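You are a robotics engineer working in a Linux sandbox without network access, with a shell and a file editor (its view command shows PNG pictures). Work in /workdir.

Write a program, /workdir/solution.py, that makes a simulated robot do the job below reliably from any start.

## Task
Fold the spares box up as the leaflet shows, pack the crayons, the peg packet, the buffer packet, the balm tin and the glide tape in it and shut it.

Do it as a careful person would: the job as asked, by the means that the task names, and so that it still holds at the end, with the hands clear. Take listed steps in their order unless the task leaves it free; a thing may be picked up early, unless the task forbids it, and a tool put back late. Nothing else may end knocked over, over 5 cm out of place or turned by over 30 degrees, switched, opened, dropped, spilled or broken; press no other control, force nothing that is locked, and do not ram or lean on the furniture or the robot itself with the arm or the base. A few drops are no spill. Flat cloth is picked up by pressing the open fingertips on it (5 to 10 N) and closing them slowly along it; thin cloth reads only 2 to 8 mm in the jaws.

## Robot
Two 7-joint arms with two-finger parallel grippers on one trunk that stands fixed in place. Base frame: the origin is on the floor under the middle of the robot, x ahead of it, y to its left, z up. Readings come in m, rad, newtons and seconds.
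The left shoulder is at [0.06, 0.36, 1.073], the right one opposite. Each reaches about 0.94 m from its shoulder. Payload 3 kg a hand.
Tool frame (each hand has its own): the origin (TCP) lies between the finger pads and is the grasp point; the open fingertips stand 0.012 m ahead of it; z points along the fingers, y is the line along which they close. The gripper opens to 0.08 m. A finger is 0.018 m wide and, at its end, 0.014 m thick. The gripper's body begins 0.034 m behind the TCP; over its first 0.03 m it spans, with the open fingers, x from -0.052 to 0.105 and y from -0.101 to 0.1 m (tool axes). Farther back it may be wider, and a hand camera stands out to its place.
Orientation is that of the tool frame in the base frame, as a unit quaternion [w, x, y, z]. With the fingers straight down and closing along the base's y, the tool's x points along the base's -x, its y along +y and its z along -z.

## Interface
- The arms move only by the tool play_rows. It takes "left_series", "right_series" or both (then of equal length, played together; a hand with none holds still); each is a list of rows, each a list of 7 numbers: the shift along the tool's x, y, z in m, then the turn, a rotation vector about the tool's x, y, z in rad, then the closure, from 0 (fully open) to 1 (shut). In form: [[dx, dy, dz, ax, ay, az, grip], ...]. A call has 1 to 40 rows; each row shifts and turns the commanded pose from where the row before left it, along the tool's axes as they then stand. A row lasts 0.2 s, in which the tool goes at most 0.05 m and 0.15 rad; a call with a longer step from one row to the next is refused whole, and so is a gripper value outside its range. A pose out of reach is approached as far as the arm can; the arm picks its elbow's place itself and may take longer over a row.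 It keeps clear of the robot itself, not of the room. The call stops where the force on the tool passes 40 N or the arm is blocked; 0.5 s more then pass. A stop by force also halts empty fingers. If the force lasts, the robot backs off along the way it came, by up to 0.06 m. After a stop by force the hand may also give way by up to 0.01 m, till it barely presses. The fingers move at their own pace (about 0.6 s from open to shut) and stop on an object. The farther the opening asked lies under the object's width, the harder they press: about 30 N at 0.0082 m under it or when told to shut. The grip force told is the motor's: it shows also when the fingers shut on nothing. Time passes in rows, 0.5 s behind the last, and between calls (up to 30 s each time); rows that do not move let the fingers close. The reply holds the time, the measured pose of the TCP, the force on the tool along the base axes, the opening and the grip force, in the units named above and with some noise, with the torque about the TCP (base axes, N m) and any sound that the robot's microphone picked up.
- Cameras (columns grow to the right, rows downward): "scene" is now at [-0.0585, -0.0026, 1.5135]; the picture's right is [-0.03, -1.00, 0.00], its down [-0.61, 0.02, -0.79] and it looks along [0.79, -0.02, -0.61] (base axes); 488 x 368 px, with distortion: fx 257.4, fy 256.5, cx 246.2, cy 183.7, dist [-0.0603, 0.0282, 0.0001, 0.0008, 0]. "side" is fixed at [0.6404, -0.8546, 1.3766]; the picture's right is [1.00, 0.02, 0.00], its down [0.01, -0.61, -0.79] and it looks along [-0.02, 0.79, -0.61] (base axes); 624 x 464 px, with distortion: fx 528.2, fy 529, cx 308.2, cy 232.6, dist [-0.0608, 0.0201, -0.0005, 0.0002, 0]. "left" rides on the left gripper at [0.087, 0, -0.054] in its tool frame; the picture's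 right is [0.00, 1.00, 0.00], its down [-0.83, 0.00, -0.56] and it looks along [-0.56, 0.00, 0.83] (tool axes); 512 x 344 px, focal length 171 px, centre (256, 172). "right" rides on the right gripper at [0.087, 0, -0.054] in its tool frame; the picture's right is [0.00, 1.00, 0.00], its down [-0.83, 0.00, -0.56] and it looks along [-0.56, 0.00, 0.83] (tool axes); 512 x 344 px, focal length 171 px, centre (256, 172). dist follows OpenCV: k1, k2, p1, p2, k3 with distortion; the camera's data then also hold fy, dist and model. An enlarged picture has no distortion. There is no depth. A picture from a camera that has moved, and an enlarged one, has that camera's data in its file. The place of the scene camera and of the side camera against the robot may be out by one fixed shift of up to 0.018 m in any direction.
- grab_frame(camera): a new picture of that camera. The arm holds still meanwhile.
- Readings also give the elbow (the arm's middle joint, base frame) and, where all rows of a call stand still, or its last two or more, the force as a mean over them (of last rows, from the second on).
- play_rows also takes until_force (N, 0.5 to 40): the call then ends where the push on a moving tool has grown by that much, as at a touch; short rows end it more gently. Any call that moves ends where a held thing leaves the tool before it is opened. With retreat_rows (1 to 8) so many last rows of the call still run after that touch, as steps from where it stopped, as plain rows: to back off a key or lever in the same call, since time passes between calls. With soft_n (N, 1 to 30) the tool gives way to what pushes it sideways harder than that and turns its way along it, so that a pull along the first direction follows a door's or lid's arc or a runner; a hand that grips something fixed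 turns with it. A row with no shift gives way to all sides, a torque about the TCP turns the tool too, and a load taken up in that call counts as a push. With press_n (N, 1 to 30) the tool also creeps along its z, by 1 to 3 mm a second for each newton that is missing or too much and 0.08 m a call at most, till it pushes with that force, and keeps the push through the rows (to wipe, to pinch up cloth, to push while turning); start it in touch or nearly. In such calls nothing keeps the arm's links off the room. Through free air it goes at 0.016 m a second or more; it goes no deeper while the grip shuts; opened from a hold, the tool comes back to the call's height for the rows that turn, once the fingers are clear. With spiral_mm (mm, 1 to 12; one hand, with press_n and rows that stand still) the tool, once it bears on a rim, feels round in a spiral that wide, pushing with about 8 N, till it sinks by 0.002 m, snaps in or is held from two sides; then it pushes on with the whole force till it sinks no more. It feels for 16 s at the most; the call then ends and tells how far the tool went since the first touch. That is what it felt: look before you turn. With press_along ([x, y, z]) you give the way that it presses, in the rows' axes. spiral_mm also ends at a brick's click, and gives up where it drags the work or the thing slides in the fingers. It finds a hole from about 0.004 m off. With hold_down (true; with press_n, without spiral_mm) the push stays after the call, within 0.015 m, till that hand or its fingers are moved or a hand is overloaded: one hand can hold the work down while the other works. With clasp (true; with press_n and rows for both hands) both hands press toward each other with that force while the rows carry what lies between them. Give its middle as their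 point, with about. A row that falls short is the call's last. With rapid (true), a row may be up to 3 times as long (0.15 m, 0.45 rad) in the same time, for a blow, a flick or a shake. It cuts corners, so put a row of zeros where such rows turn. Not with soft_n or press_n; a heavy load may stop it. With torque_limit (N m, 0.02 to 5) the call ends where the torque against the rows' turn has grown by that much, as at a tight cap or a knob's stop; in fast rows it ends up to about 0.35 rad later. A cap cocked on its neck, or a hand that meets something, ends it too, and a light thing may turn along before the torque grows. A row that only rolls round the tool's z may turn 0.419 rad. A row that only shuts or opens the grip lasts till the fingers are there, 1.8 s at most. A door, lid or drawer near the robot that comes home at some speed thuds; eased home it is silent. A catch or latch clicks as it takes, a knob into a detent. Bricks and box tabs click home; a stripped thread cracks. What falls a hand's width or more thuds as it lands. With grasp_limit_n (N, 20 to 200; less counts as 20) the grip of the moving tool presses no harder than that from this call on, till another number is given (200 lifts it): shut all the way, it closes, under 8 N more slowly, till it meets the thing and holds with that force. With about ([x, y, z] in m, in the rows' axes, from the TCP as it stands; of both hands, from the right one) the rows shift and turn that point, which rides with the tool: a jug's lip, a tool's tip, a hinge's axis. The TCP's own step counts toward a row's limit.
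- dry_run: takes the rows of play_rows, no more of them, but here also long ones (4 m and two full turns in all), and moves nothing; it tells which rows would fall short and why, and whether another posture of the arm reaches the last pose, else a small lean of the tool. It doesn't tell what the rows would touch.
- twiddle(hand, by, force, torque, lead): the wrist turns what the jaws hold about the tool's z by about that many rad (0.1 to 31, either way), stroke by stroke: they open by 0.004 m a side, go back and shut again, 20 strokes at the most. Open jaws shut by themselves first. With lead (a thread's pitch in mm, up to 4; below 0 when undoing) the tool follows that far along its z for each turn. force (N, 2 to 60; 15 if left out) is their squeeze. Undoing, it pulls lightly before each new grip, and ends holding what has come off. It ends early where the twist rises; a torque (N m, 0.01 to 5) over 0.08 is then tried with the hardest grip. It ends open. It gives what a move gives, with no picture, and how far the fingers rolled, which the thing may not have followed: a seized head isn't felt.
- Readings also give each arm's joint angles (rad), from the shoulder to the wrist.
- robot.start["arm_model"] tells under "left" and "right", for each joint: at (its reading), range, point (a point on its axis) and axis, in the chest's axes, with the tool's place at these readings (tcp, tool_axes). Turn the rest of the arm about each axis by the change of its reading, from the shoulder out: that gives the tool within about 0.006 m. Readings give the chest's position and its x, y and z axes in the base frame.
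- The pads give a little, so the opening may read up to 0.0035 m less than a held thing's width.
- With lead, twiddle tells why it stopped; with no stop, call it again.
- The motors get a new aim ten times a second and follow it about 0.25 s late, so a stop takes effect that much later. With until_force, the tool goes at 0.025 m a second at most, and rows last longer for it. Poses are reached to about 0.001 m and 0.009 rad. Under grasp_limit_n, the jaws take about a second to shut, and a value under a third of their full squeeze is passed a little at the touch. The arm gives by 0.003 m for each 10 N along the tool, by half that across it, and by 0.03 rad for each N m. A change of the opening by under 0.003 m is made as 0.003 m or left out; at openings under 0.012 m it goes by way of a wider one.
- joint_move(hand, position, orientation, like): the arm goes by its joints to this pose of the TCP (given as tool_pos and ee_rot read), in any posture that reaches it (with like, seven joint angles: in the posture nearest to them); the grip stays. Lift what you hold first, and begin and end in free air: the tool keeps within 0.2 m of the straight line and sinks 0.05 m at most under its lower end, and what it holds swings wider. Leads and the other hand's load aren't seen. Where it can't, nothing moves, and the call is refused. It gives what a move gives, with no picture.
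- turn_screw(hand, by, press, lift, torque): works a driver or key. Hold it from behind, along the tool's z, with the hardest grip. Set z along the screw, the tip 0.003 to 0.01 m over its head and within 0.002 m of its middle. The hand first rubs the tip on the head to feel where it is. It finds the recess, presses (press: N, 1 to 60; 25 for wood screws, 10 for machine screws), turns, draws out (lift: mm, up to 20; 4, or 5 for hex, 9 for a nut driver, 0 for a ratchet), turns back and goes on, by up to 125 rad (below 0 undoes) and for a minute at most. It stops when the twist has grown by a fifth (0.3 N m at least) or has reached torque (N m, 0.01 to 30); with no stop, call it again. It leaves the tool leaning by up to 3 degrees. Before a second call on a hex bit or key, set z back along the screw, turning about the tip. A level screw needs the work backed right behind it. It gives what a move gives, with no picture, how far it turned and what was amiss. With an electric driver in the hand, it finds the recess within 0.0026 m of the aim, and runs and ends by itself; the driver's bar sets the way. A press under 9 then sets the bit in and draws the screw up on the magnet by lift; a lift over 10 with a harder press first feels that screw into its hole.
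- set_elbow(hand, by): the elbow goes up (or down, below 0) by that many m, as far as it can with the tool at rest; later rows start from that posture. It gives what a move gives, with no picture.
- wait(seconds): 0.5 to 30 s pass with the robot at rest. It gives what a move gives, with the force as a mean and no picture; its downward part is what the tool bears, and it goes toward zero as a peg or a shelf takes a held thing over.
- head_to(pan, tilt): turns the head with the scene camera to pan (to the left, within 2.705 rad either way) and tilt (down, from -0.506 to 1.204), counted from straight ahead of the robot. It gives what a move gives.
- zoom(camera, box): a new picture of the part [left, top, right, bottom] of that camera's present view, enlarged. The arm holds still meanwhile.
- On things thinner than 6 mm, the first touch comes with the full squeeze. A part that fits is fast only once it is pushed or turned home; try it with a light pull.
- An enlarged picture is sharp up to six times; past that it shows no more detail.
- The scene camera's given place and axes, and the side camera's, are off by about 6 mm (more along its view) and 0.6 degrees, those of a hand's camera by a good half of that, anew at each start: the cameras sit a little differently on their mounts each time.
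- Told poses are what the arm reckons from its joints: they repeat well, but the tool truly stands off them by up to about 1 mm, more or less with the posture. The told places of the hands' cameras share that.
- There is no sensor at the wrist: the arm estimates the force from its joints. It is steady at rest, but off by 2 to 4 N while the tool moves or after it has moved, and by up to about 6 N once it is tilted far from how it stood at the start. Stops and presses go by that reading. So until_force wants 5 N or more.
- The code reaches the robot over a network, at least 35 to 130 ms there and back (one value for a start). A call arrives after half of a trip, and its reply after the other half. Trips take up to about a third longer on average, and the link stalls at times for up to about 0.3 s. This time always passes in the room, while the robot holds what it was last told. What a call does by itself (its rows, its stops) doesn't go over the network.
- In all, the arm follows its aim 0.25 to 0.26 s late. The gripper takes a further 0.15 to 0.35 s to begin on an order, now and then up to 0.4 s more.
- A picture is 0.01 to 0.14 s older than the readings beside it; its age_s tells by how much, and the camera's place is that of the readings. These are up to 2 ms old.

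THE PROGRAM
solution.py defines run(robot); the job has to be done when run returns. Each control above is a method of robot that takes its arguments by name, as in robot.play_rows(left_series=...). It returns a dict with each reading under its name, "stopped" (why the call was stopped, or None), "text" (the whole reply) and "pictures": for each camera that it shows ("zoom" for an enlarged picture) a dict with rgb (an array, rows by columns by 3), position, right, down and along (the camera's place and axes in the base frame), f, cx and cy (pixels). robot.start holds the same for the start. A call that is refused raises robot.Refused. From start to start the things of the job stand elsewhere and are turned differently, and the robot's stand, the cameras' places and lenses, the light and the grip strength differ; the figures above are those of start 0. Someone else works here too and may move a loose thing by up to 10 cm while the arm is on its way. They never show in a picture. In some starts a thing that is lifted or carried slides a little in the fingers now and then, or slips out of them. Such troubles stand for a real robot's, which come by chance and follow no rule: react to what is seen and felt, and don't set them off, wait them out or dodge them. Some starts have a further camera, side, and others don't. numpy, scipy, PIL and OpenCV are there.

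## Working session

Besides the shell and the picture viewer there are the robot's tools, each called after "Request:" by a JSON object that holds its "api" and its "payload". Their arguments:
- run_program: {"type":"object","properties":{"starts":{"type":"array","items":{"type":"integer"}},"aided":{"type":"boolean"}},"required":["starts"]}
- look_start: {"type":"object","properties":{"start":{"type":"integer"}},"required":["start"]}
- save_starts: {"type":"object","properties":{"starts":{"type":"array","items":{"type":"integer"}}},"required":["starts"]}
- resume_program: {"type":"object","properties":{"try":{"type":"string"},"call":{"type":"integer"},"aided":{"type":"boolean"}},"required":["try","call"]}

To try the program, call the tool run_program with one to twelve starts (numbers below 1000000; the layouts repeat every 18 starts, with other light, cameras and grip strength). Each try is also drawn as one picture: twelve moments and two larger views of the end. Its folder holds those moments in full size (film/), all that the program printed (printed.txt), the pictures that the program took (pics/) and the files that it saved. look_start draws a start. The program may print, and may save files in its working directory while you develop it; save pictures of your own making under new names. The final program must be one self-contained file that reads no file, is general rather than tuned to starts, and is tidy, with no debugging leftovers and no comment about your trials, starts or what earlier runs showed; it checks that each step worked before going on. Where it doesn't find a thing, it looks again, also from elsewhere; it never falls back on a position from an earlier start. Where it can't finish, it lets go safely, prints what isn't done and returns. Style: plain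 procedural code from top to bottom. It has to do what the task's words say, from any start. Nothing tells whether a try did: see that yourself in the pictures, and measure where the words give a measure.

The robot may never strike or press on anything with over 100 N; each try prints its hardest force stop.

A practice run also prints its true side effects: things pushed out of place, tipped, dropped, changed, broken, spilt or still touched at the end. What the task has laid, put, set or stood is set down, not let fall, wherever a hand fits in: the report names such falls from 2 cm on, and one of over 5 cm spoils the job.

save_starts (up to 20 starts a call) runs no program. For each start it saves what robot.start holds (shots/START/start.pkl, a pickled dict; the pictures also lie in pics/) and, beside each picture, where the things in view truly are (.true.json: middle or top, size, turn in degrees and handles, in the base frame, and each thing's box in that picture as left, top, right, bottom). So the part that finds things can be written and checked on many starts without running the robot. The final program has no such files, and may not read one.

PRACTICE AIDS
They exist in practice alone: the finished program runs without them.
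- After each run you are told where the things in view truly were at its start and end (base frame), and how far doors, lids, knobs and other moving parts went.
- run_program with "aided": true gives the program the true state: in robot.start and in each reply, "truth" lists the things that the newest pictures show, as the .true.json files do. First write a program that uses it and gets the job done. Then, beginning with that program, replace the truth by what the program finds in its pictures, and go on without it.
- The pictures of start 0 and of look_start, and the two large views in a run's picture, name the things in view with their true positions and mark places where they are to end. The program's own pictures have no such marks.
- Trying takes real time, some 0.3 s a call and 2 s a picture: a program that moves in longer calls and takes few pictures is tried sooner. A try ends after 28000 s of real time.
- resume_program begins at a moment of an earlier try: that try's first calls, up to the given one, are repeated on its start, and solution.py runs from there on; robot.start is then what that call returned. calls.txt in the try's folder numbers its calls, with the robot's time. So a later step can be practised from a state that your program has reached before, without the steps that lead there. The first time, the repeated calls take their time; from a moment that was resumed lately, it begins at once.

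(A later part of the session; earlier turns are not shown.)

```bash
cd /workdir && cat src/e_pack.py
```

```text
# ---------------------------------------------------------------- packing

def look_for(name):
    """Where a thing lies: on the table at either end of the box, or in the box; None if it isn't seen."""
    ends = [('left', 690, 400), ('right', 690, -250)][::1 if THINGS[name][4][1] > 0 else -1]
    for height, least in ((240, 0.48), (190, 0.4), (300, 0.33)):
        for hand, x, y in [ends[0], ('right', world['x'] + 30, 0), ('left', world['x'] + 90, 190), ends[1]]:
            park(OTHER[hand])
            hover(hand, [x, world['y'] + y, world['table'] + height, -10, 0, 0, 80])
            spot = find_thing(picture(hand), name, least)
            if spot is not None:
                return spot
    return None


def from_shoulder(hand, spot):
    """How far off a place is for this arm, and in which direction."""
    x, y = spot[:2] - [60, 360 * SIDE[hand]]
    return np.hypot(x, y), np.degrees(np.arctan2(y, x))


def study(hand, name, spot):
    """The middle and the axes of a thing that may have fallen, from four views round it."""
    views = []
    for offset in ((76, 0), (-15, 0), (100, 85), (100, -85)):
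        distance, outward = from_shoulder(hand, spot[:2] + offset)
        place = spot[:2] + offset - max(distance - 730, 0) * np.array([cos(outward), sin(outward)])
        hover(hand, [*place, world['table'] + 130, -10, 0, 0, 80], world['table'] + 130)
        views.append(picture(hand))
        if len(views) == 1 and (seen := find_thing(views[0], name, 0.3)) is not None:
            spot = seen
    middle, axes, merit = fit_fallen(views, name, spot)
    if merit < 1.3:
        raise Failed('it is not where it was seen')
    return middle, axes


def level_spot(name, middle, axes):
    """The x, y and yaw of a thing that lies flat or on a long side on the card or the table; else None."""
    size, round_ = THINGS[name][:2]
    for up in (2,) if round_ else (2, 1):
        if abs(axes[2, up]) > cos(9) and middle[2] - size[up] / 2 < foot_at(middle) + 7:
            world['sizes'][name] = size[0], size[3 - up], size[up]
            return np.array([*middle[:2], np.degrees(np.arctan2(axes[1, 0], axes[0, 0]))])
    return None


def obstacles(name):
    """Points on the rims of the card and on the tops of the other things."""
    turns, shifts = panel_frames(world)
    points = [np.einsum('nij,nj->ni', turns[MARK_PANEL], MARK_PLACE) + shifts[MARK_PANEL]]
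    for other, spot in world['things'].items():
        if other != name:
            top = prism(other, *spot, foot_at(spot)).reshape(2, -1, 3)[1]
            rim = np.linspace(top, np.roll(top, 1, axis=0), 48 // len(top)).reshape(-1, 3)
            points += [rim, (rim + top.mean(axis=0)) / 2]
    return np.vstack(points)


def clearance(q, width, points):
    """How near these points or the table come to the hand on its way to pose q, with a thing this wide in its jaws."""
    axes = tool_axes(q)
    x, y, z = ((points - q[:3]) @ axes).T
    outside = q[6] / 2 + np.interp(-z, (3, 18), (14, 26))
    fingers = np.max([np.abs(x) - 10, np.abs(y) - outside, width / 2 - 6 - np.abs(y), z - 12], axis=0)
    body = np.max([x - 105, -52 - x, np.abs(y) - 101, z + 34], axis=0)
    corners = np.array([(9, q[6] / 2 + 14, 12), (-9, q[6] / 2 + 14, 12), (105, 101, -34), (-52, 101, -34)])
    lowest = q[2] + (corners @ [axes[2, 0], -abs(axes[2, 1]), axes[2, 2]]).min()
    return min(fingers.min(), body.min(), lowest - world['table'] - 1)


def shut_on(hand, pose, widths):
    """Come down round a thing, grip it, and lift it a little."""
    axis = tool_axes(pose)[:, 2]
    go(hand, shifted(pose, *-56 * axis))
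    go(hand, shifted(pose, *-24 * axis), step=8)
    go(hand, pose, step=5, until_force=10)
    if arm['reply']['stopped']:
        raise Failed('the fingers have met something beside it')
    grip(hand, 0, grasp_limit_n=20)
    if np.abs(measured(hand)[6] + 1 - np.array(widths)).min() > 6:
        raise Failed('it is not in the jaws')
    go(hand, shifted(arm[hand], z=28), step=10)


def take(hand, name, spot, grasp):
    """Look at a thing from close by till it is seen at rest, and pick it up as `grasp` says for its place."""
    hover(hand, shifted(grasp(spot), z=140))
    for _ in range(4):
        go(hand, shifted(grasp(spot), z=70))
        before, spot = spot, find_thing(picture(hand), name)
        if spot is None or np.linalg.norm((spot - before)[:2]) > 40:
            raise Failed('it is not where it was seen')
        if np.linalg.norm((spot - before)[:2]) < 6:
            break
    shut_on(hand, grasp(spot), THINGS[name][0])


def set_down(hand, pose):
    """Lower what the hand holds till it touches, and let go only if that is at about the right height."""
    go(hand, shifted(pose, z=max(arm[hand][2] - pose[2], 25)), step=20)
    go(hand, pose, step=4, until_force=7)
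    if measured(hand)[2] > pose[2] + 16:
        raise Failed('something is in the way of setting it down')
    grip(hand, measured(hand)[6] + 7)
    go(hand, shifted(arm[hand], z=70), step=10)


def grasp_pose(spot, turn, lean, offset, opening):
    """Fingers beside a thing, `offset` from its middle in the direction `turn`, and leaning that way."""
    way = np.array([cos(turn), sin(turn)])
    q = np.array([0, 0, 0, *lean * way, turn, min(opening, 80)])
    q[:3] = [*spot[:2] + offset * way, foot_at(spot) + 12.5] - 7 * tool_axes(q)[:, 2]
    return q


def free_place(hand, name):
    """A place on the table at this hand's end of the box, well away from the card and the other things."""
    points = obstacles(name)[:, :2]
    places = [np.array([x, SIDE[hand] * y]) for x in (760, 700, 640) for y in (340, 410, 480)]
    return max(places, key=lambda place: min(85, np.linalg.norm(points - place, axis=1).min()))


def fetch(hand, name, spot):
    """Take a thing that is too far off for an upright hand with a leaning one, and set it down nearer."""
    size, round_ = THINGS[name][:2]

    def grasp(place):
        distance, outward = from_shoulder(hand, place)
        pitch = 90 if size[0] < 70 else 180
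        turn = outward if round_ else outward + (place[2] - outward + pitch / 2) % pitch - pitch / 2
        camera_up = SIDE[hand] * (turn - outward) > -25
        q = grasp_pose(place, turn, 20 if not camera_up else 38 if distance < 875 else 42, min(886 - distance, 0), 80)
        q[5] -= 180 * SIDE[hand] * camera_up
        return q

    take(hand, name, spot, grasp)
    set_down(hand, np.r_[free_place(hand, name), arm[hand][2] - 27.5, arm[hand][3:]])


def plain_grasp(hand, name, spot, mishaps, margin=2):
    """A grip that suits the thing's place in the box and has room for the fingers, or None. Mishaps vary it."""
    _, round_, _, _, (_, _, yaw, offset) = THINGS[name]
    yaw, width, points = -SIDE[hand] * yaw, world['sizes'][name][1], obstacles(name)
    turns = -SIDE[hand] * np.roll((0, 90, 45, -45), -(mishaps // 2)) if round_ else [(spot[2] - yaw + 90) % 180 - 90]
    poses = (grasp_pose(spot, yaw + turn, 0, offset, width + gap) for turn in turns for gap in (16, 11, 8)[mishaps % 2:])
    return next((q for q in poses if clearance(q, width, points) > margin), None)


def put(hand, name, spot, mishaps):
    """Carry a thing to its place, squarely over the wall and clear of the table's edge; or back, if that is barred."""
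    X, Y, yaw, offset = THINGS[name][4]
    yaw *= -SIDE[hand]

    def grasp(place):
        pose = plain_grasp(hand, name, place, mishaps)
        if pose is None:
            raise Failed('the fingers have no room beside it')
        return pose

    take(hand, name, spot, grasp)
    source = shifted(arm[hand], z=-28)
    slot = at([X + offset * cos(yaw), Y + offset * sin(yaw), 11], yaw=yaw)
    start = in_box_frame(source)[1]
    route = [(20, min(start, 370)), (10, Y)] if start > 320 else [(35, -140), (35, -50)] if start < -110 else []
    try:
        go(hand, shifted(source, z=64), step=15)
        go(hand, *[np.r_[at([*point, 71])[:3], slot[3:]] for point in route], shifted(slot, z=60), step=25)
        check_box(hand)
        set_down(hand, slot)
    except Failed:
        wait(1)
        if measured(hand)[6] > 12:
            go(hand, shifted(arm[hand], z=slot[2] + 60 - arm[hand][2]), step=10)
            set_down(hand, source)
        raise


def any_grasp(name, middle, axes):
    """The best grip on a thing that lies anyhow, with the width that it holds; None if the fingers fit nowhere."""
    size, round_ = THINGS[name][:2]
    if round_:
        level = unit(np.cross(axes[:, 2], [0.001, 0, 1]))
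        ways = [(rotation(turn * axes[:, 2]) @ level, size[0], np.zeros(3)) for turn in range(0, 180, 10)]
    else:
        ways = [(axes[:, i], size[i], axes[:, j] * offset * (size[j] / 2 - 9))
                for i in range(3) for j in range(3) if i != j and size[i] < 70 for offset in np.linspace(-1, 1, 7)]
    points, choices = obstacles(name), []
    for closing, width, offset in ways:
        closing = closing * np.copysign(1, closing[1])
        slope, yaw = np.degrees([np.arcsin(np.clip(closing[2], -1, 1)), np.arctan2(-closing[0], closing[1])])
        for gap in (16, 10) if abs(slope) < 28 else ():
            q = np.array([0, 0, 0, *slope * unit(closing[:2]), yaw, width + gap])
            q[:3] = middle + offset - 9 * tool_axes(q)[:, 2]
            room = clearance(q, width, points)
            if room > 1.5:
                choices.append((min(room, 6) + (gap - abs(slope) - np.linalg.norm(offset)) / 8, q, width))
    return max(choices, key=lambda choice: choice[0])[1:] if choices else None


def lift_out(hand, name, middle, axes, pose, width):
    """Pick a thing up as it lies, and set it down as level as the hand allows: on the open lid or on the table."""
    corners = (block(*THINGS[name][:2]) @ axes.T + middle - pose[:3]) @ tool_axes(pose)
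    normal = axes[:, 2] @ tool_axes(pose)
    tilt = np.degrees(np.arctan(normal[0] / normal[2])) if abs(normal[1]) < 0.7 else 0
    points, lid = obstacles(name), at([0, 215, 0])[:2]
    place = lid if foot_at(middle) > world['table'] and room_along(points, lid, lid)[0] > 70 else free_place(hand, name)
    for most in (45, 35, 25, 15, 0):
        goal = np.array([*place, 0, *np.clip(tilt, -most, most) * np.array([cos(pose[5]), sin(pose[5])]), pose[5], 0])
        goal[2] = foot_at(place) - 1 - (corners @ tool_axes(goal)[2]).min()
        if clearance(shifted(goal, opening=width + 7), width, points) > 2:
            break
    hover(hand, shifted(pose, *-100 * tool_axes(pose)[:, 2]))
    shut_on(hand, pose, [width])
    height = world['table'] + 66 - (corners @ tool_axes(pose)[2]).min()
    go(hand, shifted(arm[hand], z=height - arm[hand][2]), step=10)
    go(hand, shifted(goal, z=66), step=25)
    set_down(hand, goal)


def drag(hand, name, top, goal, heading, turn=0):
    """Slide and turn a thing with the fingertips on this point of its top. On the card, the other hand holds the box."""
    def ends(yaw, opening):
        yaw = (yaw + 90) % 180 - 90
        return np.array([[*top[:2], top[2] + 12, 0, 0, yaw, opening], [*goal, top[2] + 12, 0, 0, yaw + turn, opening]])

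    points = obstacles(name)
    choices = [ends(heading + 90, 18)] + [ends(yaw, 0) for yaw in range(0, 180, 15)]
    start, finish = max(choices, key=lambda pair: min(3, *(clearance(shifted(q, z=6), 0, points) for q in pair)))
    if foot_at(top) > world['table']:
        hand = 'left' if in_box_frame(top)[1] > 40 else 'right'
        park(hand)
        hold(*(('right', (0, -83), (0, 35), 90, 56, 22, 54) if hand == 'left' else ('left', (8, 235), (0, -15), -90)))
    holding = arm[OTHER[hand]].copy()
    hover(hand, start)
    go(hand, shifted(start, z=45), step=20)
    go(hand, shifted(start, z=-8), step=3, until_force=5)
    lower = measured(hand)[2] - 1 - start[2]
    play({hand: [shifted(start, z=lower)], OTHER[hand]: [holding]}, step=3)
    go(hand, shifted(finish, z=lower), step=4)
    go(hand, shifted(arm[hand], z=10), step=4)
    rise(hand)


def room_along(points, start, goal):
    """The distances from a straight way to the nearest of these points that stand up, from its start to its goal."""
    standing = points[points[:, 2] > world['table'] + 12, None, :2]
    return np.linalg.norm(standing - np.linspace(start[:2], goal[:2], 12), axis=2).min(axis=0)


def nudge(hand, name, spot):
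    """Slide a thing that lies in the box to its place: the fingers may not fit beside it."""
    _, round_, _, _, (X, Y, yaw, _) = THINGS[name]
    turn = 0 if round_ else (world['yaw'] + yaw - spot[2] + 90) % 180 - 90
    drag(hand, name, np.r_[spot[:2], foot_at(spot) + world['sizes'][name][2]], at([X, Y, 0])[:2], spot[2], turn)


def drag_free(hand, name, middle, axes, level):
    """Slide a thing to where the fingers have room, or else away from what it leans on; never toward the table's edge."""
    points, heading = obstacles(name), np.degrees(np.arctan2(axes[1, 0], axes[0, 0]))

    def merit(goal):
        room = room_along(points, middle, goal)
        if level and room.min() > min(room[0], world['sizes'][name][1] / 2) - 2:
            for margin in (7, 5, 3):
                if plain_grasp(hand, name, np.r_[goal, heading], 0, margin) is not None:
                    return 300 + 5 * margin - np.linalg.norm(goal - middle[:2])
        return room[-1] + room.min()

    goals = [middle[:2] + far * np.array([cos(turn), sin(turn)]) for far in (5, 9, 14, 21, 30) for turn in range(0, 360, 15)]
    goal = max((goal for goal in goals if goal[0] > min(middle[0] - 3, world['edge'] + 40)), key=merit)
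    top = middle[2] + (np.array(THINGS[name][0]) / 2 / np.maximum(np.abs(axes[2]), 0.01)).min()
    drag(hand, name, np.r_[middle[:2], top], goal, heading)


def well_placed(name, spot):
    """Whether a thing lies near its own place, and clear of where the wings and the flap come down."""
    if spot is None:
        return False
    X, Y = in_box_frame(prism(name, *spot, 0)).T
    return np.linalg.norm(in_box_frame(spot) - THINGS[name][4][:2]) < 14 and np.abs(X).max() < 88 and Y.min() > -66


def move_on(hand, name, spot, mishaps, attempt):
    """Do what brings a thing nearer to its place, and tell whether it has been set down there."""
    if from_shoulder(hand, spot)[0] > 775 or spot[0] > 815:
        fetch(hand, name, spot)
        return False
    inside = (np.abs(in_box_frame(spot)) < 82).all()
    room = room_along(obstacles(name), spot, at([*THINGS[name][4][:2], 0]))
    if inside and not mishaps and attempt < 3 and room.min() > min(room[0], world['sizes'][name][1] / 2) - 5:
        nudge(hand, name, spot)
        survey()
        return True
    if inside or mishaps:
        middle, axes = study(hand, name, spot)
        spot = level_spot(name, middle, axes)
        if spot is None or plain_grasp(hand, name, spot, mishaps) is None:
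            grasp = any_grasp(name, middle, axes)
            if grasp and attempt % 4 < 3:
                lift_out(hand, name, middle, axes, *grasp)
            else:
                drag_free(hand, name, middle, axes, spot is not None)
            survey()
            return False
    put(hand, name, spot, mishaps)
    return True


def pack(name):
    """Put a thing in its place, looking for it anew after each mishap; tell whether it is there."""
    spot, mishaps, at_rest = look_for(name), 0, True
    for attempt in range(12):
        if spot is None or well_placed(name, spot) and at_rest or mishaps > 5:
            break
        hand = 'left' if spot[1] > world['y'] + 130 else 'right'
        park(OTHER[hand])
        try:
            at_rest = move_on(hand, name, spot, mishaps, attempt)
            rise(hand)
            spot = find_thing(picture(hand), name)
        except Failed as why:
            print(f'Broke off while packing the {name}: {why}')
            back_off()
            survey()
            spot, mishaps, at_rest = None, mishaps + 1, False
        if spot is None:
            spot = look_for(name)
    if spot is not None:
        world['things'][name] = spot
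    return well_placed(name, spot)


def pack_box():
    """Pack all things; then look at them together, and see to any that is not in its place."""
    unseen = list(THINGS)
    for _ in range(3):
        left_out = [name for name in unseen if not pack(name)]
        views = survey()
        unseen = [name for name in THINGS if not any(well_placed(name, find_thing(view, name)) for view in views)]
        if not unseen:
            return
    if left_out:
        raise Failed('these are not packed: ' + ', '.join(left_out))


# ---------------------------------------------------------------- shutting

def on_lid(back, lid, radius, lean, X=0, roll=0):
    """Shut fingers on the lid, `radius` from its crease; back wall and lid stand at these angles from flat."""
    along, normal = np.array([0, cos(lid), sin(lid)]), np.array([0, sin(lid), -cos(lid)])
    point = np.array([X, 86.5 + 51 * cos(back), 1.5 + 51 * sin(back)]) + radius * along
    tilt = 180 - lid + lean
    corner = 9 * abs(sin(tilt)) * normal + 9 * np.sign(tilt) * (1 - abs(cos(tilt))) * along
    return at(point + 1.5 * normal + corner, (roll, lean), -90)


def guide(Y, height):
    """Open fingers that lean toward the box from before its front wall, with their foremost corner here."""
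    return at([0, Y, height], (0, 40), 90, 60, (-9, 0, 12))


def hold_front():
    approach('right', guide(-86, 150))
    go('right', guide(-86, 75))
    go('right', guide(-86, 51), step=3)


def anything_astray():
    """Look into the box with the left hand: is a thing seen anywhere but in its place?"""
    hover('left', [world['x'] + 70, world['y'] + 130, world['table'] + 200, -10, 0, 0, 80])
    view = picture('left')
    return any((spot := find_thing(view, name)) is not None and not well_placed(name, spot) for name in THINGS)


def swing_lid():
    """The right hand holds the box, and the left one swings the lid over till it is 30 degrees from shut."""
    def lifting(angle):
        return bearing(np.array([-overhang(290) - 24, 86.5, 1.5]), (0, 1), angle, 203 - 0.35 * angle, (16, -40), -90)

    hold_front()
    if world['back wall'] + world['lid'] < 25:
        if anything_astray():
            back_off()
            pack_box()
            hold_front()
        outside = shifted(lifting(0), y=35, z=-10)
        approach('left', outside)
        go('left', shifted(outside, z=50), outside, step=30)
        go('left', shifted(lifting(0), z=-10), step=6)
        go('left', *map(lifting, np.linspace(0, 40, 6)), step=10)
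        swing = [(50, 55, 145, -45, -50, 8), (65, 70, 140, -50, -25), (80, 88, 135, -50), (90, 105, 125, -48),
                 (90, 120, 110, -45), (90, 135, 92, -37)]
    else:  # a lid that stands already is pushed low down, so that the back wall rises before the wings come down
        swing = [(40, 75, 35, -55), (65, 110, 30, -50), (90, 138, 30, -37), (90, 145, 50, -32)]
        outside = shifted(on_lid(*swing[0]), y=80)
        hover('left', outside, 1020)
        go('left', outside, step=20)
    world.update({'back wall': 55, 'lid': 40})
    go('left', *[on_lid(*pose) for pose in swing], on_lid(90, 150, 76, -28), step=8)
    go('right', guide(-92, 64), guide(-108, 80), step=5)


def tuck_flap():
    """Push the flap upright and lower the lid with it; if the lid then meets resistance, the flap has missed."""
    for more in (0, 2, 4):
        go('right', guide(-108, 95), step=8)
        go('left', on_lid(90, 158 - more, 70, -24), step=4)
        go('right', guide(-92, 94), guide(-67 + more, 83), step=3)
        play({'left': [on_lid(90, 162, 70, -22), on_lid(90, 168, 70, -22)],
              'right': [guide(-66 + more, 72), guide(-69 + more, 70)]}, step=2)
        go('right', guide(-108, 75), step=12)
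        go('left', on_lid(90, 175, 70, -22), step=3, until_force=10)
        if not arm['reply']['stopped']:
            go('right', guide(-130, 150), step=20)
            return
    raise Failed('the flap does not go in')


def shut_lid():
    if world['back wall'] + world['lid'] < 150:
        swing_lid()
        tuck_flap()
    else:
        park('right')
        approach('left', on_lid(90, 150, 70, -22))
        go('left', on_lid(90, 150, 70, -22))
    go('left', *[on_lid(90, angle, 70, -22) for angle in (175, 178, 181.5)], step=3)
    wait(8)
    go('left', shifted(arm['left'], z=15), step=3)
    rise('left')


def push_back(inside=125):
    """Push the shut box back onto the table."""
    park('left')
    start = at([-122, 0, 22], opening=80)
    approach('right', start)
    go('right', shifted(start, z=60), start, step=20)
    finish = at([inside - overhang() - 107, 0, 22], opening=80)
    go('right', finish, step=6)
    go('right', shifted(finish, x=-15))
    world['x'] += inside - overhang()


def shut_box():
    work('bringing the box back into its lane', lambda: None, 53, [],
         lambda: abs(overhang() - 53) < 9 and abs(world['yaw'] - world['edge turn'] - SKEW) < 3)
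    work('shutting the lid', shut_lid, 0, ['back wall', 'lid'], lambda: world['back wall'] + world['lid'] > 172)
    work('pushing the box back', push_back, 0, [], lambda: overhang() > 105)


# ---------------------------------------------------------------- the job

def look_round():
    """Find the blank, the table's edge and the things, from ever higher up till it works."""
    for raised in (0, 30, 60):
        world.update({key: 0 for key in [*PANELS, *MOUNT['left'], *MOUNT['right']]})
        world.update(x=WORKPLACE[0], y=WORKPLACE[1], table=WORKPLACE[2], yaw=0, latched=False, doubt=0)
        world['sizes'] = {name: thing[0] for name, thing in THINGS.items()}
        try:
            calibrate(raised)
            views = survey()
            find_edge(views)
        except Failed as why:
            print(f'Looking again: {why}')
            continue
        world['things'] = {name: spot for view in views for name in THINGS if (spot := find_thing(view, name)) is not None}
        world['lane'] = free_lane()
        return
    raise Failed('the blank is not found')


def run(robot):
    arm.update(robot=robot, reply=robot.start, clicks=0, left=np.zeros(7), right=np.zeros(7))
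    arm.update({hand: measured(hand) for hand in HANDS})
    to_do = ['folding the box', 'packing it', 'shutting it']
    try:
        look_round()
        for stage in (fold_box, pack_box, shut_box):
            stage()
            to_do.pop(0)
    except (Failed, robot.Refused) as why:
        back_off()
        print(f'Not done: {", ".join(to_do)} ({why})')
```

```bash
cd /workdir && cat src/d_fold.py; cat src/dev.py; cat w/loop.py; cat R M N
```

```text
# ---------------------------------------------------------------- folding

def work(what, action, inside, moved, done):
    """Do a step with the box this far inside the table's edge and look at it, up to four times, till it is done."""
    for _ in range(4):
        if done():
            return
        try:
            if inside:
                slide(inside)
            action()
        except Failed as why:
            print(f'Broke off while {what}: {why}')
            back_off()
        survey(*moved)
    if not done():
        raise Failed(f'{what} did not work')


def overhang(Y=0):
    """How far the box's middle line is inside the table's edge, at this Y."""
    x, y = at([0, Y, 0])[:2]
    return x - world['edge'] + (y - world['edge y']) * np.tan(np.radians(world['edge turn']))


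def free_lane():
    """The y for the box at which both ends of the blank are clear of the things on the table."""
    low, high = -200, -20
    for name, spot in world['things'].items():
        x, y, _ = prism(name, *spot, 0).T
        if x.min() < world['x'] + 110 and spot[1] < world['y']:
            low = max(low, y.max() + 196)
        elif x.min() < world['x'] + 90:
            high = min(high, y.min() - 345)
    return np.clip(-120, low + 20, high - 20) if high - low > 40 else (low + high) / 2


def aim_box(inside):
    world.update(y=world['lane'], yaw=world['edge turn'] + SKEW)
    world['x'] -= overhang() - inside


def drag_blank(inside):
    """Slide the flat blank with the fingertips of both hands."""
    def both(height):
        return {'left': [lowest_at([0, 220, height], (0, -10), -90)], 'right': [lowest_at([0, -40, height], (0, 10), 90)]}

    for hand in HANDS:
        approach(hand, both(130)[hand][0])
    play(both(60))
    play(both(12))
    play(both(-2), step=4)
    aim_box(inside - 0.08 * (overhang() - inside))
    play(both(-2), step=8)
    play(both(6), step=4)
    play(both(80))


def lead_box(inside):
    """Slide the box by its far side, which stands."""
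    def pinch(opening):
        side = world['far side']
        return at([96.3 + 38 * cos(side), 35, 1.5 + 38 * sin(side)], (side - 90, 0), 90, opening, (0, 0, 0))

    park('left')
    approach('right', pinch(36))
    go('right', shifted(pinch(36), z=60), step=40)
    go('right', pinch(36), step=12)
    grip('right', 0, grasp_limit_n=20)
    aim_box(inside)
    go('right', pinch(0), step=8)
    grip('right', 30)


def slide(inside):
    """Bring the box into its lane, along the table's edge and this far inside it."""
    for _ in range(4):
        errors = overhang() - inside, world['y'] - world['lane'], world['yaw'] - world['edge turn'] - SKEW
        if (np.abs(errors) < ([8, 15, 3] if inside > 70 else [5, 15, 1.4])).all():
            return
        (lead_box if world['far side'] > 70 else drag_blank)(inside)
        survey()
    raise Failed('the box does not slide into place')


def start_far_creases():
    """Hold the far panels down and tip the rest of the blank up, so that they stand off the table afterwards."""
    def under(angle, radius=244, height=0):
        return at([96 - radius * cos(angle), -20, radius * sin(angle) + height], (28, 14), 0, 0, (-9, 0, -6))

    park('right')
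    hold('left', (118, 131), (0, 0), -180, 80, push=26)
    approach('right', at([-180, -20, 140]))
    go('right', at([-180, -20, 50], (10, 5)), under(0, 274, -10), under(0, 244, -10), step=25)
    go('right', *map(under, np.linspace(0, 54, 12)), step=10)
    wait(5)
    go('right', *map(under, np.linspace(54, 24, 5)), step=10)
    go('left', shifted(arm['left'], z=16), step=4)
    rise('left')
    go('right', *map(under, np.linspace(24, 0, 5)), under(0, 244, -10), step=8)
    go('right', under(0, 274, -10), at([-180, -20, 50], (10, 5)), at([-180, -20, 140]))
    world['far side'] = world['far wing'] = 24


def fold_far(name, hand, crease, width, top, lean, yaw):
    """Take a raised far panel by its rim with the side of the fingers, and bend it over."""
    def pose(angle):
        if angle >= 80:
            return bearing(crease, (1, 0), angle, width - 11, lean, yaw)
        rim = crease + width * np.array([cos(angle), 0, sin(angle)]) + 1.5 * np.array([sin(angle), 0, -cos(angle)])
        return at(rim - [0.04 * (80 - angle), 0, 0], lean, yaw, 0, (-9, 0, 12 - min(14, rim[2] - 6)))

    first = np.clip(world[name] - 10, 14, 60)
    outside = shifted(pose(first), x=12)
    approach(hand, outside)
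    go(hand, shifted(outside, z=60), shifted(outside, z=10), step=40)
    go(hand, outside, *map(pose, [first, *(a for a in range(20, 80, 10) if a > first)]), step=4)
    go(hand, *map(pose, [90, 100, *np.linspace(110, top, 5)]), step=5)
    crease_for(hand, [sin(top), 0, -cos(top)])
    go(hand, *map(pose, [*np.linspace(top, 85, 5), 70]), step=8)
    go(hand, shifted(arm[hand], x=8))
    rise(hand)
    world[name] = 0.59 * top


def fold_near(name, hand, crease, width, top, lean, holder):
    """Bend a panel that stands over the table's edge up from below."""
    def pose(angle):
        return bearing(crease, (-1, 0), angle, width - 11, lean, 0)

    outside = shifted(pose(-25), x=-40)
    approach(hand, outside, ELBOW_AHEAD)
    go(hand, outside, step=40)
    hold(*holder)
    go(hand, pose(-25), *map(pose, np.linspace(-10, top, 13)), step=6)
    crease_for(hand, [-sin(top), 0, -cos(top)])
    go(hand, *map(pose, np.linspace(top, 60, 6)), step=8)
    rise(holder[0])
    go(holder[0], shifted(arm[holder[0]], y=90 * SIDE[holder[0]], z=50))
    go(hand, shifted(arm[hand], x=-20))
    rise(hand)
    world[name] = 0.59 * top


def fold_far_side():
    park('right')
    hold('left', (-15, 35), (15, 0), 0, 70)
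    fold_far('far side', 'right', np.array([96, -30, 1.5]), 51.5, 152, (-8, 15), 180)
    world['far front ear'] = world['far back ear'] = -17


def fold_near_side():
    park('left')
    fold_near('near side', 'right', np.array([-96, -30, 1.5]), 51.5, 152, (48, 6), ('left', (28, 30), (6, 0), -180, 70, 26))
    world['near front ear'] = world['near back ear'] = -19


def fold_far_wing():
    park('left')
    hold('right', (-17, 206), (17, 0), 0, 70)
    fold_far('far wing', 'left', np.array([92, 255, 1.5]), 42, 157, (-13, -15), -180)


def fold_near_wing():
    park('right')
    fold_near('near wing', 'left', np.array([-92, 256, 1.5]), 42, 157, (47, -7), ('right', (26, 214), (5, 5), 180, 50))


def fold_ear(hand, end, wall):
    """Pinch an ear from above and turn it about its crease."""
    s, e, name = 1 if end == 'far' else -1, 1 if wall == 'back' else -1, f'{end} {wall} ear'
    side = max(world[f'{end} side'], 88)
    upward, inward = np.array([s * cos(side), 0, sin(side)]), np.array([-s * sin(side), 0, cos(side)])
    flip = -180 if name == 'near back ear' else 0

    def pose(angle, opening=0):
        point = [s * 96.3, e * 83, 1.5] + 36 * upward + 44 * (np.array([0, e * cos(angle), 0]) + inward * sin(angle))
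        return at(point, (s * (side - 90), 0), s * e * (angle - 90) + flip, opening, (0, 0, 0))

    first = max(world[name], -5)
    approach(hand, pose(first))
    go(hand, shifted(pose(first, 44), z=70), step=40)
    go(hand, pose(first, 44), step=12)
    grip(hand, 0, grasp_limit_n=20)
    if measured(hand)[6] < 0.5:
        raise Failed('the ear is not in the jaws')
    go(hand, *map(pose, np.linspace(first, 150, 22)[1:]), step=8)
    wait(8)
    go(hand, *map(pose, np.linspace(150, 88, 9)[1:]), step=8)
    grip(hand, 24)
    rise(hand)
    world[name] = 87


def fold_ears(wall):
    hand, holder = HANDS[::-1] if wall == 'front' else HANDS
    park(hand)
    if world['latched']:
        hold(holder, (0, -83), (0, 35), 90, top=54)
    else:
        hold(holder, (8, 200 if wall == 'front' else -165), (0, -15 * SIDE[holder]), -90 * SIDE[holder])
    for end in ('far', 'near') if wall == 'front' else ('near', 'far'):
        if world[f'{end} {wall} ear'] < 78:
            fold_ear(hand, end, wall)


def start_front_wall():
    """Lift the front panels by the corner that stands over the table's edge."""
    def pose(angle):
        return bearing(np.array([-84, -86.5, 1.5]), (0, -1), angle, 98, (20, 40), 90)

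    park('right')
    hold('left', (-5, 35), (0, 0), 0, 60)
    outside = shifted(pose(-7), x=-25, y=-12)
    approach('right', outside)
    go('right', shifted(outside, z=60), outside, step=30)
    go('right', pose(-7), step=6)
    go('right', *map(pose, np.linspace(5, 90, 9)), step=8)
    wait(4)
    go('right', *map(pose, np.linspace(80, 30, 5)), step=12)
    go('right', shifted(arm['right'], y=-25))
    world['front wall'] = 46


def astride(height, lean=0, gap=34, opening=None, Y=-88.5):
    """Jaws either side of the front wall, with the outer fingertip at this height."""
    return shifted(at([0, Y, height], (0, lean), 0, gap, (0, -gap / 2, 12)), opening=opening)


def roll_front_wall():
    """Stand the front wall up, roll the inner wall over the ears, and press its tabs into their slots."""
    def pushing(angle, height, radius):
        point = [0, -86.5 - radius * cos(angle) - 1.5 * sin(angle), height + radius * sin(angle) - 1.5 * cos(angle)]
        return at(point, (0, 12), 0, 34, (0, 31, 12))

    park('right')
    hold('left', (0, 85), (0, -10), -90, 80, push=18, top=49)
    rolled_before = world['inner wall'] > 30
    outside = astride(32, 12, 74, Y=-133) if rolled_before else shifted(pushing(35, 1.5, 92), y=-20)
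    approach('right', outside)
    go('right', shifted(outside, z=60), outside, step=30, grasp_limit_n=24)
    if rolled_before:
        go('right', astride(34, 12, 66, Y=-112), astride(42, 12, 50), *[astride(44, 12)] * 3, step=4)
    else:
        go('right', *[pushing(a, 1.5, 92) for a in (40, 55, 70, 85)], step=8)
        go('right', *[pushing(a, 53, 42) for a in (100, 110, 125, 135, 145, 155, 165, 175)], step=6)
    world.update({'front wall': 50, 'wall top': 56, 'inner wall': 60})
    go('right', astride(42, 10), astride(30, 5), astride(18), astride(12), step=3)
    arm['clicks'] = 0
    walk_tabs()
    go('left', shifted(arm['left'], y=-12), step=3)
    go('left', shifted(arm['left'], z=12), shifted(arm['left'], y=15, z=60), step=6)
    seat_tabs()
    go('right', *[astride(12, 0, 9.5, 30)] * 4, until_force=40)
    go('right', astride(70, 0, 9.5, 30), step=10)


def walk_tabs():
    """Close the jaws on the two walls; rocking them walks the tabs over the floor to their slots."""
    def nudge(*poses, **options):
        go('right', *poses, until_force=40, **options)
        if arm['reply']['stopped']:
            go('left', shifted(holder, z=1.5), step=2, until_force=30)

    holder = arm['left'].copy()
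    for gap in (28, 22, 16):
        nudge(*[astride(11, 0, gap)] * 3)
    for stroke in range(18):
        gap = max(measured('right')[6] - 4, 9.5)
        nudge(astride(11, 0, gap, 0), astride(14, 7, gap, 0), astride(11, 0, gap, 0), grasp_limit_n=24 if stroke < 6 else 32)
        if measured('right')[6] < 10.2:
            return
    raise Failed('the inner wall does not come upright')


def seat_tabs():
    """Rock the double wall and push it down, till both tabs have clicked."""
    for attempt in range(8):
        rocking = [astride(height, lean, 9.5, 0) for height, lean in ((14, 7), (11, 0), (14, -11), (11, 0))]
        go('right', *rocking, until_force=40, grasp_limit_n=22)
        for height in range(7, -10, -2):
            if arm['clicks'] < 2 and force('right')[2] < 28 + attempt:
                go('right', astride(height, 0, 9.5, 0), step=2, until_force=25)
        if arm['clicks'] > 1:
            world.update(LOCKED, latched=True)
            return
        go('right', astride(11, 0, 9.5, 0), *[astride(11, 0, 9.5, 15)] * 4, step=4, until_force=40)
        go('right', *[astride(11, 0, 9.5, 0)] * 3, until_force=40)


def fold_flap():
    """Crease the flap to less than square: its spring against the inner wall is what keeps the lid shut."""
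    crease, top = np.array([-overhang(335) - 21, 300.5, 1.5]), 120

    def pose(angle):
        if angle >= 68:
            return bearing(crease, (0, 1), angle, 33, (0, -17), -90)
        rim = crease + 44 * np.array([0, cos(angle), sin(angle)]) + 1.5 * np.array([0, sin(angle), -cos(angle)])
        return at(rim - [0, 0.04 * (80 - angle), 0], (0, -17), -90, 0, (-9, 0, -1))

    park('left')
    hold('right', (8, 182), (0, 10), 90)
    outside = shifted(pose(0), y=15, z=-3)
    approach('left', outside)
    go('left', shifted(outside, z=30))
    go('left', outside, shifted(pose(0), z=-3), *map(pose, (0, 10, 20, 30)), step=4)
    go('left', *map(pose, [40, 50, 60, 80, 90, 100, 110, top]), step=5)
    crease_for('left', [0, sin(top), -cos(top)])
    go('left', *map(pose, np.linspace(top, 70, 6)), step=8)
    go('left', shifted(arm['left'], y=16))
    world['flap'] = 0.59 * top


def work_ears(wall, inside):
    ears = [f'near {wall} ear', f'far {wall} ear']
    work(f'folding the {wall} ears', lambda: fold_ears(wall), inside, ears,
         lambda: min(world[ear] for ear in ears) >= 78)


def fold_box():
    work('starting the far creases', start_far_creases, 80, ['far side', 'far wing'],
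         lambda: min(world['far side'], world['far wing']) > 16)
    work('folding the far side', fold_far_side, 80, ['far side'], lambda: world['far side'] > 78)
    work('folding the near side', fold_near_side, 80, ['near side'], lambda: world['near side'] > 78)
    work_ears('front', 80)
    work_ears('back', 80)
    work('lifting the front wall', start_front_wall, 53, ['front wall'], lambda: world['front wall'] > 30)
    work('rolling the front wall in', roll_front_wall, 53, ['front wall'], lambda: world['latched'] and world['front wall'] > 80)
    work_ears('back', 53)
    work('folding the far wing', fold_far_wing, 53, ['far wing'], lambda: world['far wing'] > 87)
    work('folding the near wing', fold_near_wing, 53, ['near wing'], lambda: world['near wing'] > 87)
    work('folding the flap', fold_flap, 53, ['flap'], lambda: world['flap'] > 58)



# ================= dev =================
import pickle, time, traceback
np.set_printoptions(precision=1,suppress=True,linewidth=220)
LOG=open('log.txt','w'); D={'n':0,'T':{},'k':0}
def log(*a): print(*a,file=LOG,flush=True)
print_=print
def print(*a,**k):
    if 'file' in k: print_(*a,**k)
    else: print_(*a); log('PRINT',*a)
TN={'left side':'near side','right side':'far side','left front ear':'near front ear','right front ear':'far front ear','left back ear':'near back ear','right back ear':'far back ear','lid flap':'flap','left lid wing':'near wing','right lid wing':'far wing'}
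SH={'near side':'sN','far side':'sF','near front ear':'eNf','far front ear':'eFf','near back ear':'eNb','far back ear':'eFb','front wall':'h1','wall top':'h2','inner wall':'h3','back wall':'h4','lid':'h5','flap':'fl','near wing':'wN','far wing':'wF'}
def true_state():
    T=D['T']
    if 'spares box' not in T: return None
    b=T['spares box'][1]; st=dict(world,x=b['centre'][0]*1000,y=b['centre'][1]*1000,yaw=b['yaw']); piv=[]
    for k,(n,t) in T.items():
        m=k.replace('spares box ',''); m=TN.get(m,m)
        if m in SH:
            st[m]=t['now']
            if n>=D['n']-2: piv.append((m,np.array(t['pivot'][:2])*1000))
    def res(p):
        F=panel_frames(dict(st,x=p[0],y=p[1],yaw=p[2])); r=[p[:2]-np.array(b['centre'][:2])*1000,[(p[2]-b['yaw'])*.7]]
        for m,q in piv:
            i=list(PANELS).index(m); c=np.r_[np.mean(PANELS[m][1][:2],0),0]
            if 'wing' in m: c[1]=219.3
            if 'ear' in m: c[0]=np.sign(c[0])*122.9
            r.append((F[0][i]@c+F[1][i])[:2]-q)
        return np.concatenate(r)
    st['x'],st['y'],st['yaw']=least_squares(res,[st['x'],st['y'],st['yaw']],loss='soft_l1').x
    return st
def dump_world(): return {k:({n:p.round(1).tolist() for n,p in v.items()} if k=='things' else {n:tuple(map(int,p)) for n,p in v.items()} if k=='sizes' else round(float(v),3)) for k,v in world.items() if k!='doubt'}
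def tab():
    try: a,b,c=[D['T']['spares box '+k][1]['now'] for k in('front wall','wall top','inner wall')]
    except KeyError: return ''
    return f"h2={b:.1f} tab {-86.5-51.2*cos(a)-6.8*cos(a+b)-52*cos(a+b+c):.2f}/{1.5+51.2*sin(a)+6.8*sin(a+b)+52*sin(a+b+c):.2f}"
def tip():
    try: a,b,c=[D['T']['spares box '+k][1]['now'] for k in('back wall','lid','lid flap')]
    except KeyError: return ''
    return f"h4={a:.1f} h5={b:.1f} fl={c:.1f} tip {86.5+51.1*cos(a)+162.9*cos(a+b)+43.7*cos(a+b+c):.1f}/{1.5+51.1*sin(a)+162.9*sin(a+b)+43.7*sin(a+b+c):.1f} y={D['T']['spares box'][1]['centre'][1]*1000-world['y']:.1f}"
class Spy:
    def __init__(s,r): s.r=r; s.start=r.start; s.Refused=r.Refused
    def __getattr__(s,n):
        def f(**k):
            try: r=getattr(s.r,n)(**k)
            except s.Refused as e: D['n']+=1; log(f"#{D['n']} REFUSED {n} {e}",k if n=='joint_move' else ''); raise
            D['n']+=1
            for t in r.get('truth',[]):
                o=D['T'].get(t['name'])
                if o and t['name'] in THINGS and D.get('watch') and np.linalg.norm(np.subtract(t['centre'],o[1]['centre']))>.0035: log('MOVED',t['name'],o[0],D['n'],np.array(o[1]['centre'])*1000,np.array(t['centre'])*1000,t['yaw'],t['tilt'])
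                D['T'][t['name']]=(D['n'],t)
            if n in('play_rows','joint_move','wait'):
                extra=[l[:200] for l in r['text'].split('\n') if l and not l.startswith(('left_','right_','time_s','chest','head pan','left joints','right joints','stops so far'))]
                F={h[0]:np.round(r[h+'_ft_force']) for h in HANDS}; hs=[h for h in HANDS if h+'_series' in k or k.get('hand')==h]
                fr=[x.name for x in traceback.extract_stack() if x.name not in('f','play','go','<lambda>','work','run','<module>','fold_box','_run_code','_run_module_as_main','dev_run')][-2:]
                A=' '.join(f"{SH[m]}{t['now']:.0f}" for t in r.get('truth',[]) for m in [TN.get(t['name'][11:],t['name'][11:])] if m in SH and abs(t['now']-D.get(m,0))>2)
                if 'seat_tabs' in fr or 'walk_tabs' in fr: A=tab()
                if 'tuck_flap' in fr or 'swing_lid' in fr: A=tip()
                for t in r.get('truth',[]):
                    m=TN.get(t['name'][11:],t['name'][11:])
                    if m in SH and abs(t['now']-D.get(m,0))>2: D[m]=t['now']
                log(f"{'!' if extra or r['stopped'] else '.'}#{D['n']}",'>'.join(fr),*[f"{h[0].upper()} z{r[h+'_tool_pos'][2]*1000-752:.1f} w{r[h+'_width']*1000:.1f} q{np.round(np.degrees(r[h+'_joint angles'])).astype(int)}" for h in hs],'F',F['l'],F['r'],A,*extra)
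            return r
        return f
_locate=locate
def locate(views,moved=()):
    before=dict(world); t0=time.process_time(); ok=_locate(views,moved); st=true_state(); D['k']+=1
    pickle.dump(dict(views=[{k:v for k,v in w.items() if k not in('smooth','teal','purity')} for w in views],before=before,moved=moved,true=st,things={k:v[1] for k,v in D['T'].items() if k in THINGS}),open(f"view{D['k']:02d}_{D['n']}.pkl",'wb'))
    f,e=support(views,world)
    s=f"SEE #{D['n']} {ok} {f}/{e} {time.process_time()-t0:.0f}s "+str(np.array([world[k] for k in('x','y','yaw')]))
    if st:
        s+=' err'+str(np.array([world[k]-st[k] for k in('x','y','yaw')]))+' '+' '.join(f"{SH[m]}={st[m]:.0f}"+(f"({world[m]-st[m]:+.0f})" if abs(world[m]-st[m])>2.5 else '') for m in SH if abs(st[m])>2.5 or abs(world[m])>2.5)
        if USE_TRUTH is True: world.update(st); ok=True
    else: s+=' '+' '.join(f"{SH[m]}={world[m]:.0f}" for m in SH if abs(world[m])>2.5)
    log(s+(f" in={overhang():.0f}" if 'edge' in world else '')); return ok
_find_thing=find_thing
def find_thing(view,name,*a,**k):
    p=_find_thing(view,name,*a,**k); t=D['T'].get(name); D['k']+=1
    if 'dump' in D: pickle.dump(dict(view={k:v for k,v in view.items() if k not in('smooth','teal','purity')},name=name,world=dict(world),true=t and t[1]),open(f"thing{D['k']:02d}_{D['n']}.pkl",'wb'))
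    if t:
        q=np.array([*np.array(t[1]['centre'][:2])*1000,t[1]['yaw']])
        if 'dump' in D: log('THING',name,q,None if p is None else np.r_[p[:2]-q[:2],(p[2]-q[2]+90)%180-90])
        if t[0]>=D['n']-1 and (USE_TRUTH is True or USE_TRUTH and p is None and 'dump' in D): return q
    elif 'dump' in D: log('THING',name,p)
    return p
_fit_fallen=fit_fallen
def fit_fallen(views,name,spot):
    m,A,sc=r=_fit_fallen(views,name,spot); t=D['T'].get(name)
    if t:
        t=t[1]; c=np.array(t['centre'])*1000
        pickle.dump(dict(views=[{k:v for k,v in w.items() if k not in('smooth','teal','purity')} for w in views],world=dict(world),name=name,spot=spot,things={k:v[1] for k,v in D['T'].items() if k in THINGS}),open(f"fall_{name[:3]}_{D['n']}.pkl",'wb'))
        log(f"STUDY #{D['n']}",name,in_box_frame(c),f"z{c[2]-740:.0f} tilt {t['tilt']} | {np.degrees(np.arccos(abs(A[2,2]))):.0f} err {m-c} spot {spot[:2]-c[:2]} {sc:.2f}")
    return r
def traced(f):
    def g(*a,**k): log(f"DO {f.__name__} #{D['n']}",*[x for x in a if isinstance(x,str)],a[4] if f.__name__=='lift_out' else ''); return f(*a,**k)
    return g
fetch,put,lift_out,nudge,drag_free=map(traced,(fetch,put,lift_out,nudge,drag_free))
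_check_box=check_box
def check_box(hand):
    global support
    s=support
    b=np.array([world[k] for k in('x','y','yaw')])
    def spy(*a,**k):
        r=s(*a,**k); log('CHECK',hand,traceback.extract_stack()[-5].name,*r,np.array([world[k] for k in('x','y','yaw')])-b); return r
    support=spy
    try: _check_box(hand)
    finally: support=s
_work=work
def skip(what):
    if 'from' in D and D['from'] in what: del D['from']
    return 'from' in D
def work(what,*a):
    if skip(what): return
    D['watch']='shutting' in what
    log(f"STEP {what} #{D['n']} STATE",repr((dump_world(),{h:arm[h].round(2).tolist() for h in HANDS}))); _work(what,*a)
_pack=pack
def pack(name):
    if skip('pack '+name): return
    D['dump']=1; log(f"STEP pack {name} #{D['n']} STATE",repr((dump_world(),{h:arm[h].round(2).tolist() for h in HANDS}))); return _pack(name)
_run=run
def run(robot):
    _run(Spy(robot)); log('END',{k:(np.array(v[1]['centre'])*1000,v[1]['tilt']) for k,v in D['T'].items() if k in THINGS})
# closed-loop harness: the first carry of each thing ends with the jaws opening on the way; then the program has to cope
global go
rng=np.random.default_rng(SEED)
_go=go; S={'armed':False}
def go(hand,*poses,**o):
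    if S['armed'] and o.get('step')==25 and len(poses)==3:
        S['armed']=False
        way=np.vstack([arm[hand],poses]); P=np.vstack([np.linspace(a,b,max(2,int(np.linalg.norm((b-a)[:3])/3)),endpoint=False) for a,b in zip(way,way[1:])])
        B=in_box_frame(P[:,:2]); w=1e-9+np.exp(-((B[:,1]-310)/18)**2)+np.exp(-((B[:,1]-88)/18)**2)+np.exp(-((B[:,1]+80)/18)**2)+0.15*(np.abs(B[:,1])<70)
        i=int(rng.choice(len(P),p=w/w.sum())); j=max(i-7,0); k=min(i+16,len(P)-1); wd=measured(hand)[6]+6
        log('DROP at',B[i])
        _go(hand,*P[6:j:7],P[j],shifted(P[min(j+7,k)],opening=wd),shifted(P[k],opening=wd),step=25); grip(hand,0)
        raise Failed('test drop')
    return _go(hand,*poses,**o)
for name in THINGS:
    S['armed']=True
    r=pack(name); t=D['T'][name][1]; log('PACKED',name,r,in_box_frame(np.array(t['centre'])*1000),t['tilt'])
S['armed']=False
if SHUT: pack_box(); shut_box()
#!/usr/bin/env python3
# R run step-pattern truth|vis 'code'  : build a solution that resumes at that STEP
import sys,re,subprocess,textwrap
run,pat,mode=sys.argv[1:4]; code=sys.argv[4] if len(sys.argv)>4 else sys.stdin.read()
l=[l for l in open(f'/workdir/runs/{run}/log.txt') if l.startswith('STEP') and re.search(pat,l.split('STATE')[0])][0]
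if code=='rest': code=f"D['from']={pat!r}\nfold_box(); pack_box(); shut_box()"
n=int(re.search(r'#(\d+)',l)[1]); st=l.split('STATE')[1].strip()
subprocess.run(['/workdir/B',mode])
open('/workdir/solution.py','a').write(f'''
def mark(what): log(f"STEP {{what}} #{{D['n']}} STATE",repr((dump_world(),{{h:arm[h].round(2).tolist() for h in HANDS}})))
def dev_run():
{textwrap.indent(textwrap.dedent(code).strip(),'    ')}
def run(robot):
    w,a={st}
    D['n']={n}; world.update(w,doubt=0); world.setdefault('sizes',{{k:v[0] for k,v in THINGS.items()}}); world.setdefault('latched',w['inner wall']>90); world['things']={{k:np.array(v) for k,v in w.get('things',{{}}).items()}}; arm.update({{h:np.array(a[h]) for h in a}},robot=Spy(robot),clicks=0,reply=robot.start)
    for t in robot.start.get('truth',[]): D['T'][t['name']]=(D['n'],t)
    try: dev_run()
    except Failed as e: log('FAILED',e)
''')
print(run,n)
#!/bin/bash
# summary of the latest run(s): M [pattern] [width]
n=$(ls runs | sort | tail -1 | cut -d_ -f1)
for d in runs/${n}_*; do echo "== $d"; grep -v '^\.' $d/log.txt | sed -e 's/ STATE.*//' -e 's/  */ /g' -e 's/the force on the tool passed its limit/F/' -e 's/; the commanded pose.*//' | grep -E "${1:-.}" | cut -c1-${2:-230}; done
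#!/bin/bash
# N run from to [width]: per-call details
sed -e 's/ STATE.*//' -e 's/  */ /g' -e 's/the force on the tool passed its limit/F/' -e 's/; the commanded pose.*//' -e 's/\[ /[/g' -e 's/\. / /g' -e 's/\.\]/]/g' runs/$1/log.txt | awk -v a=$2 -v b=$3 '{ if (match($0,/#[0-9]+/)) n=substr($0,RSTART+1,RLENGTH-1)+0; if (n>=a && n<=b) print }' | grep -v viewpoints | cut -c1-${4:-170}
```

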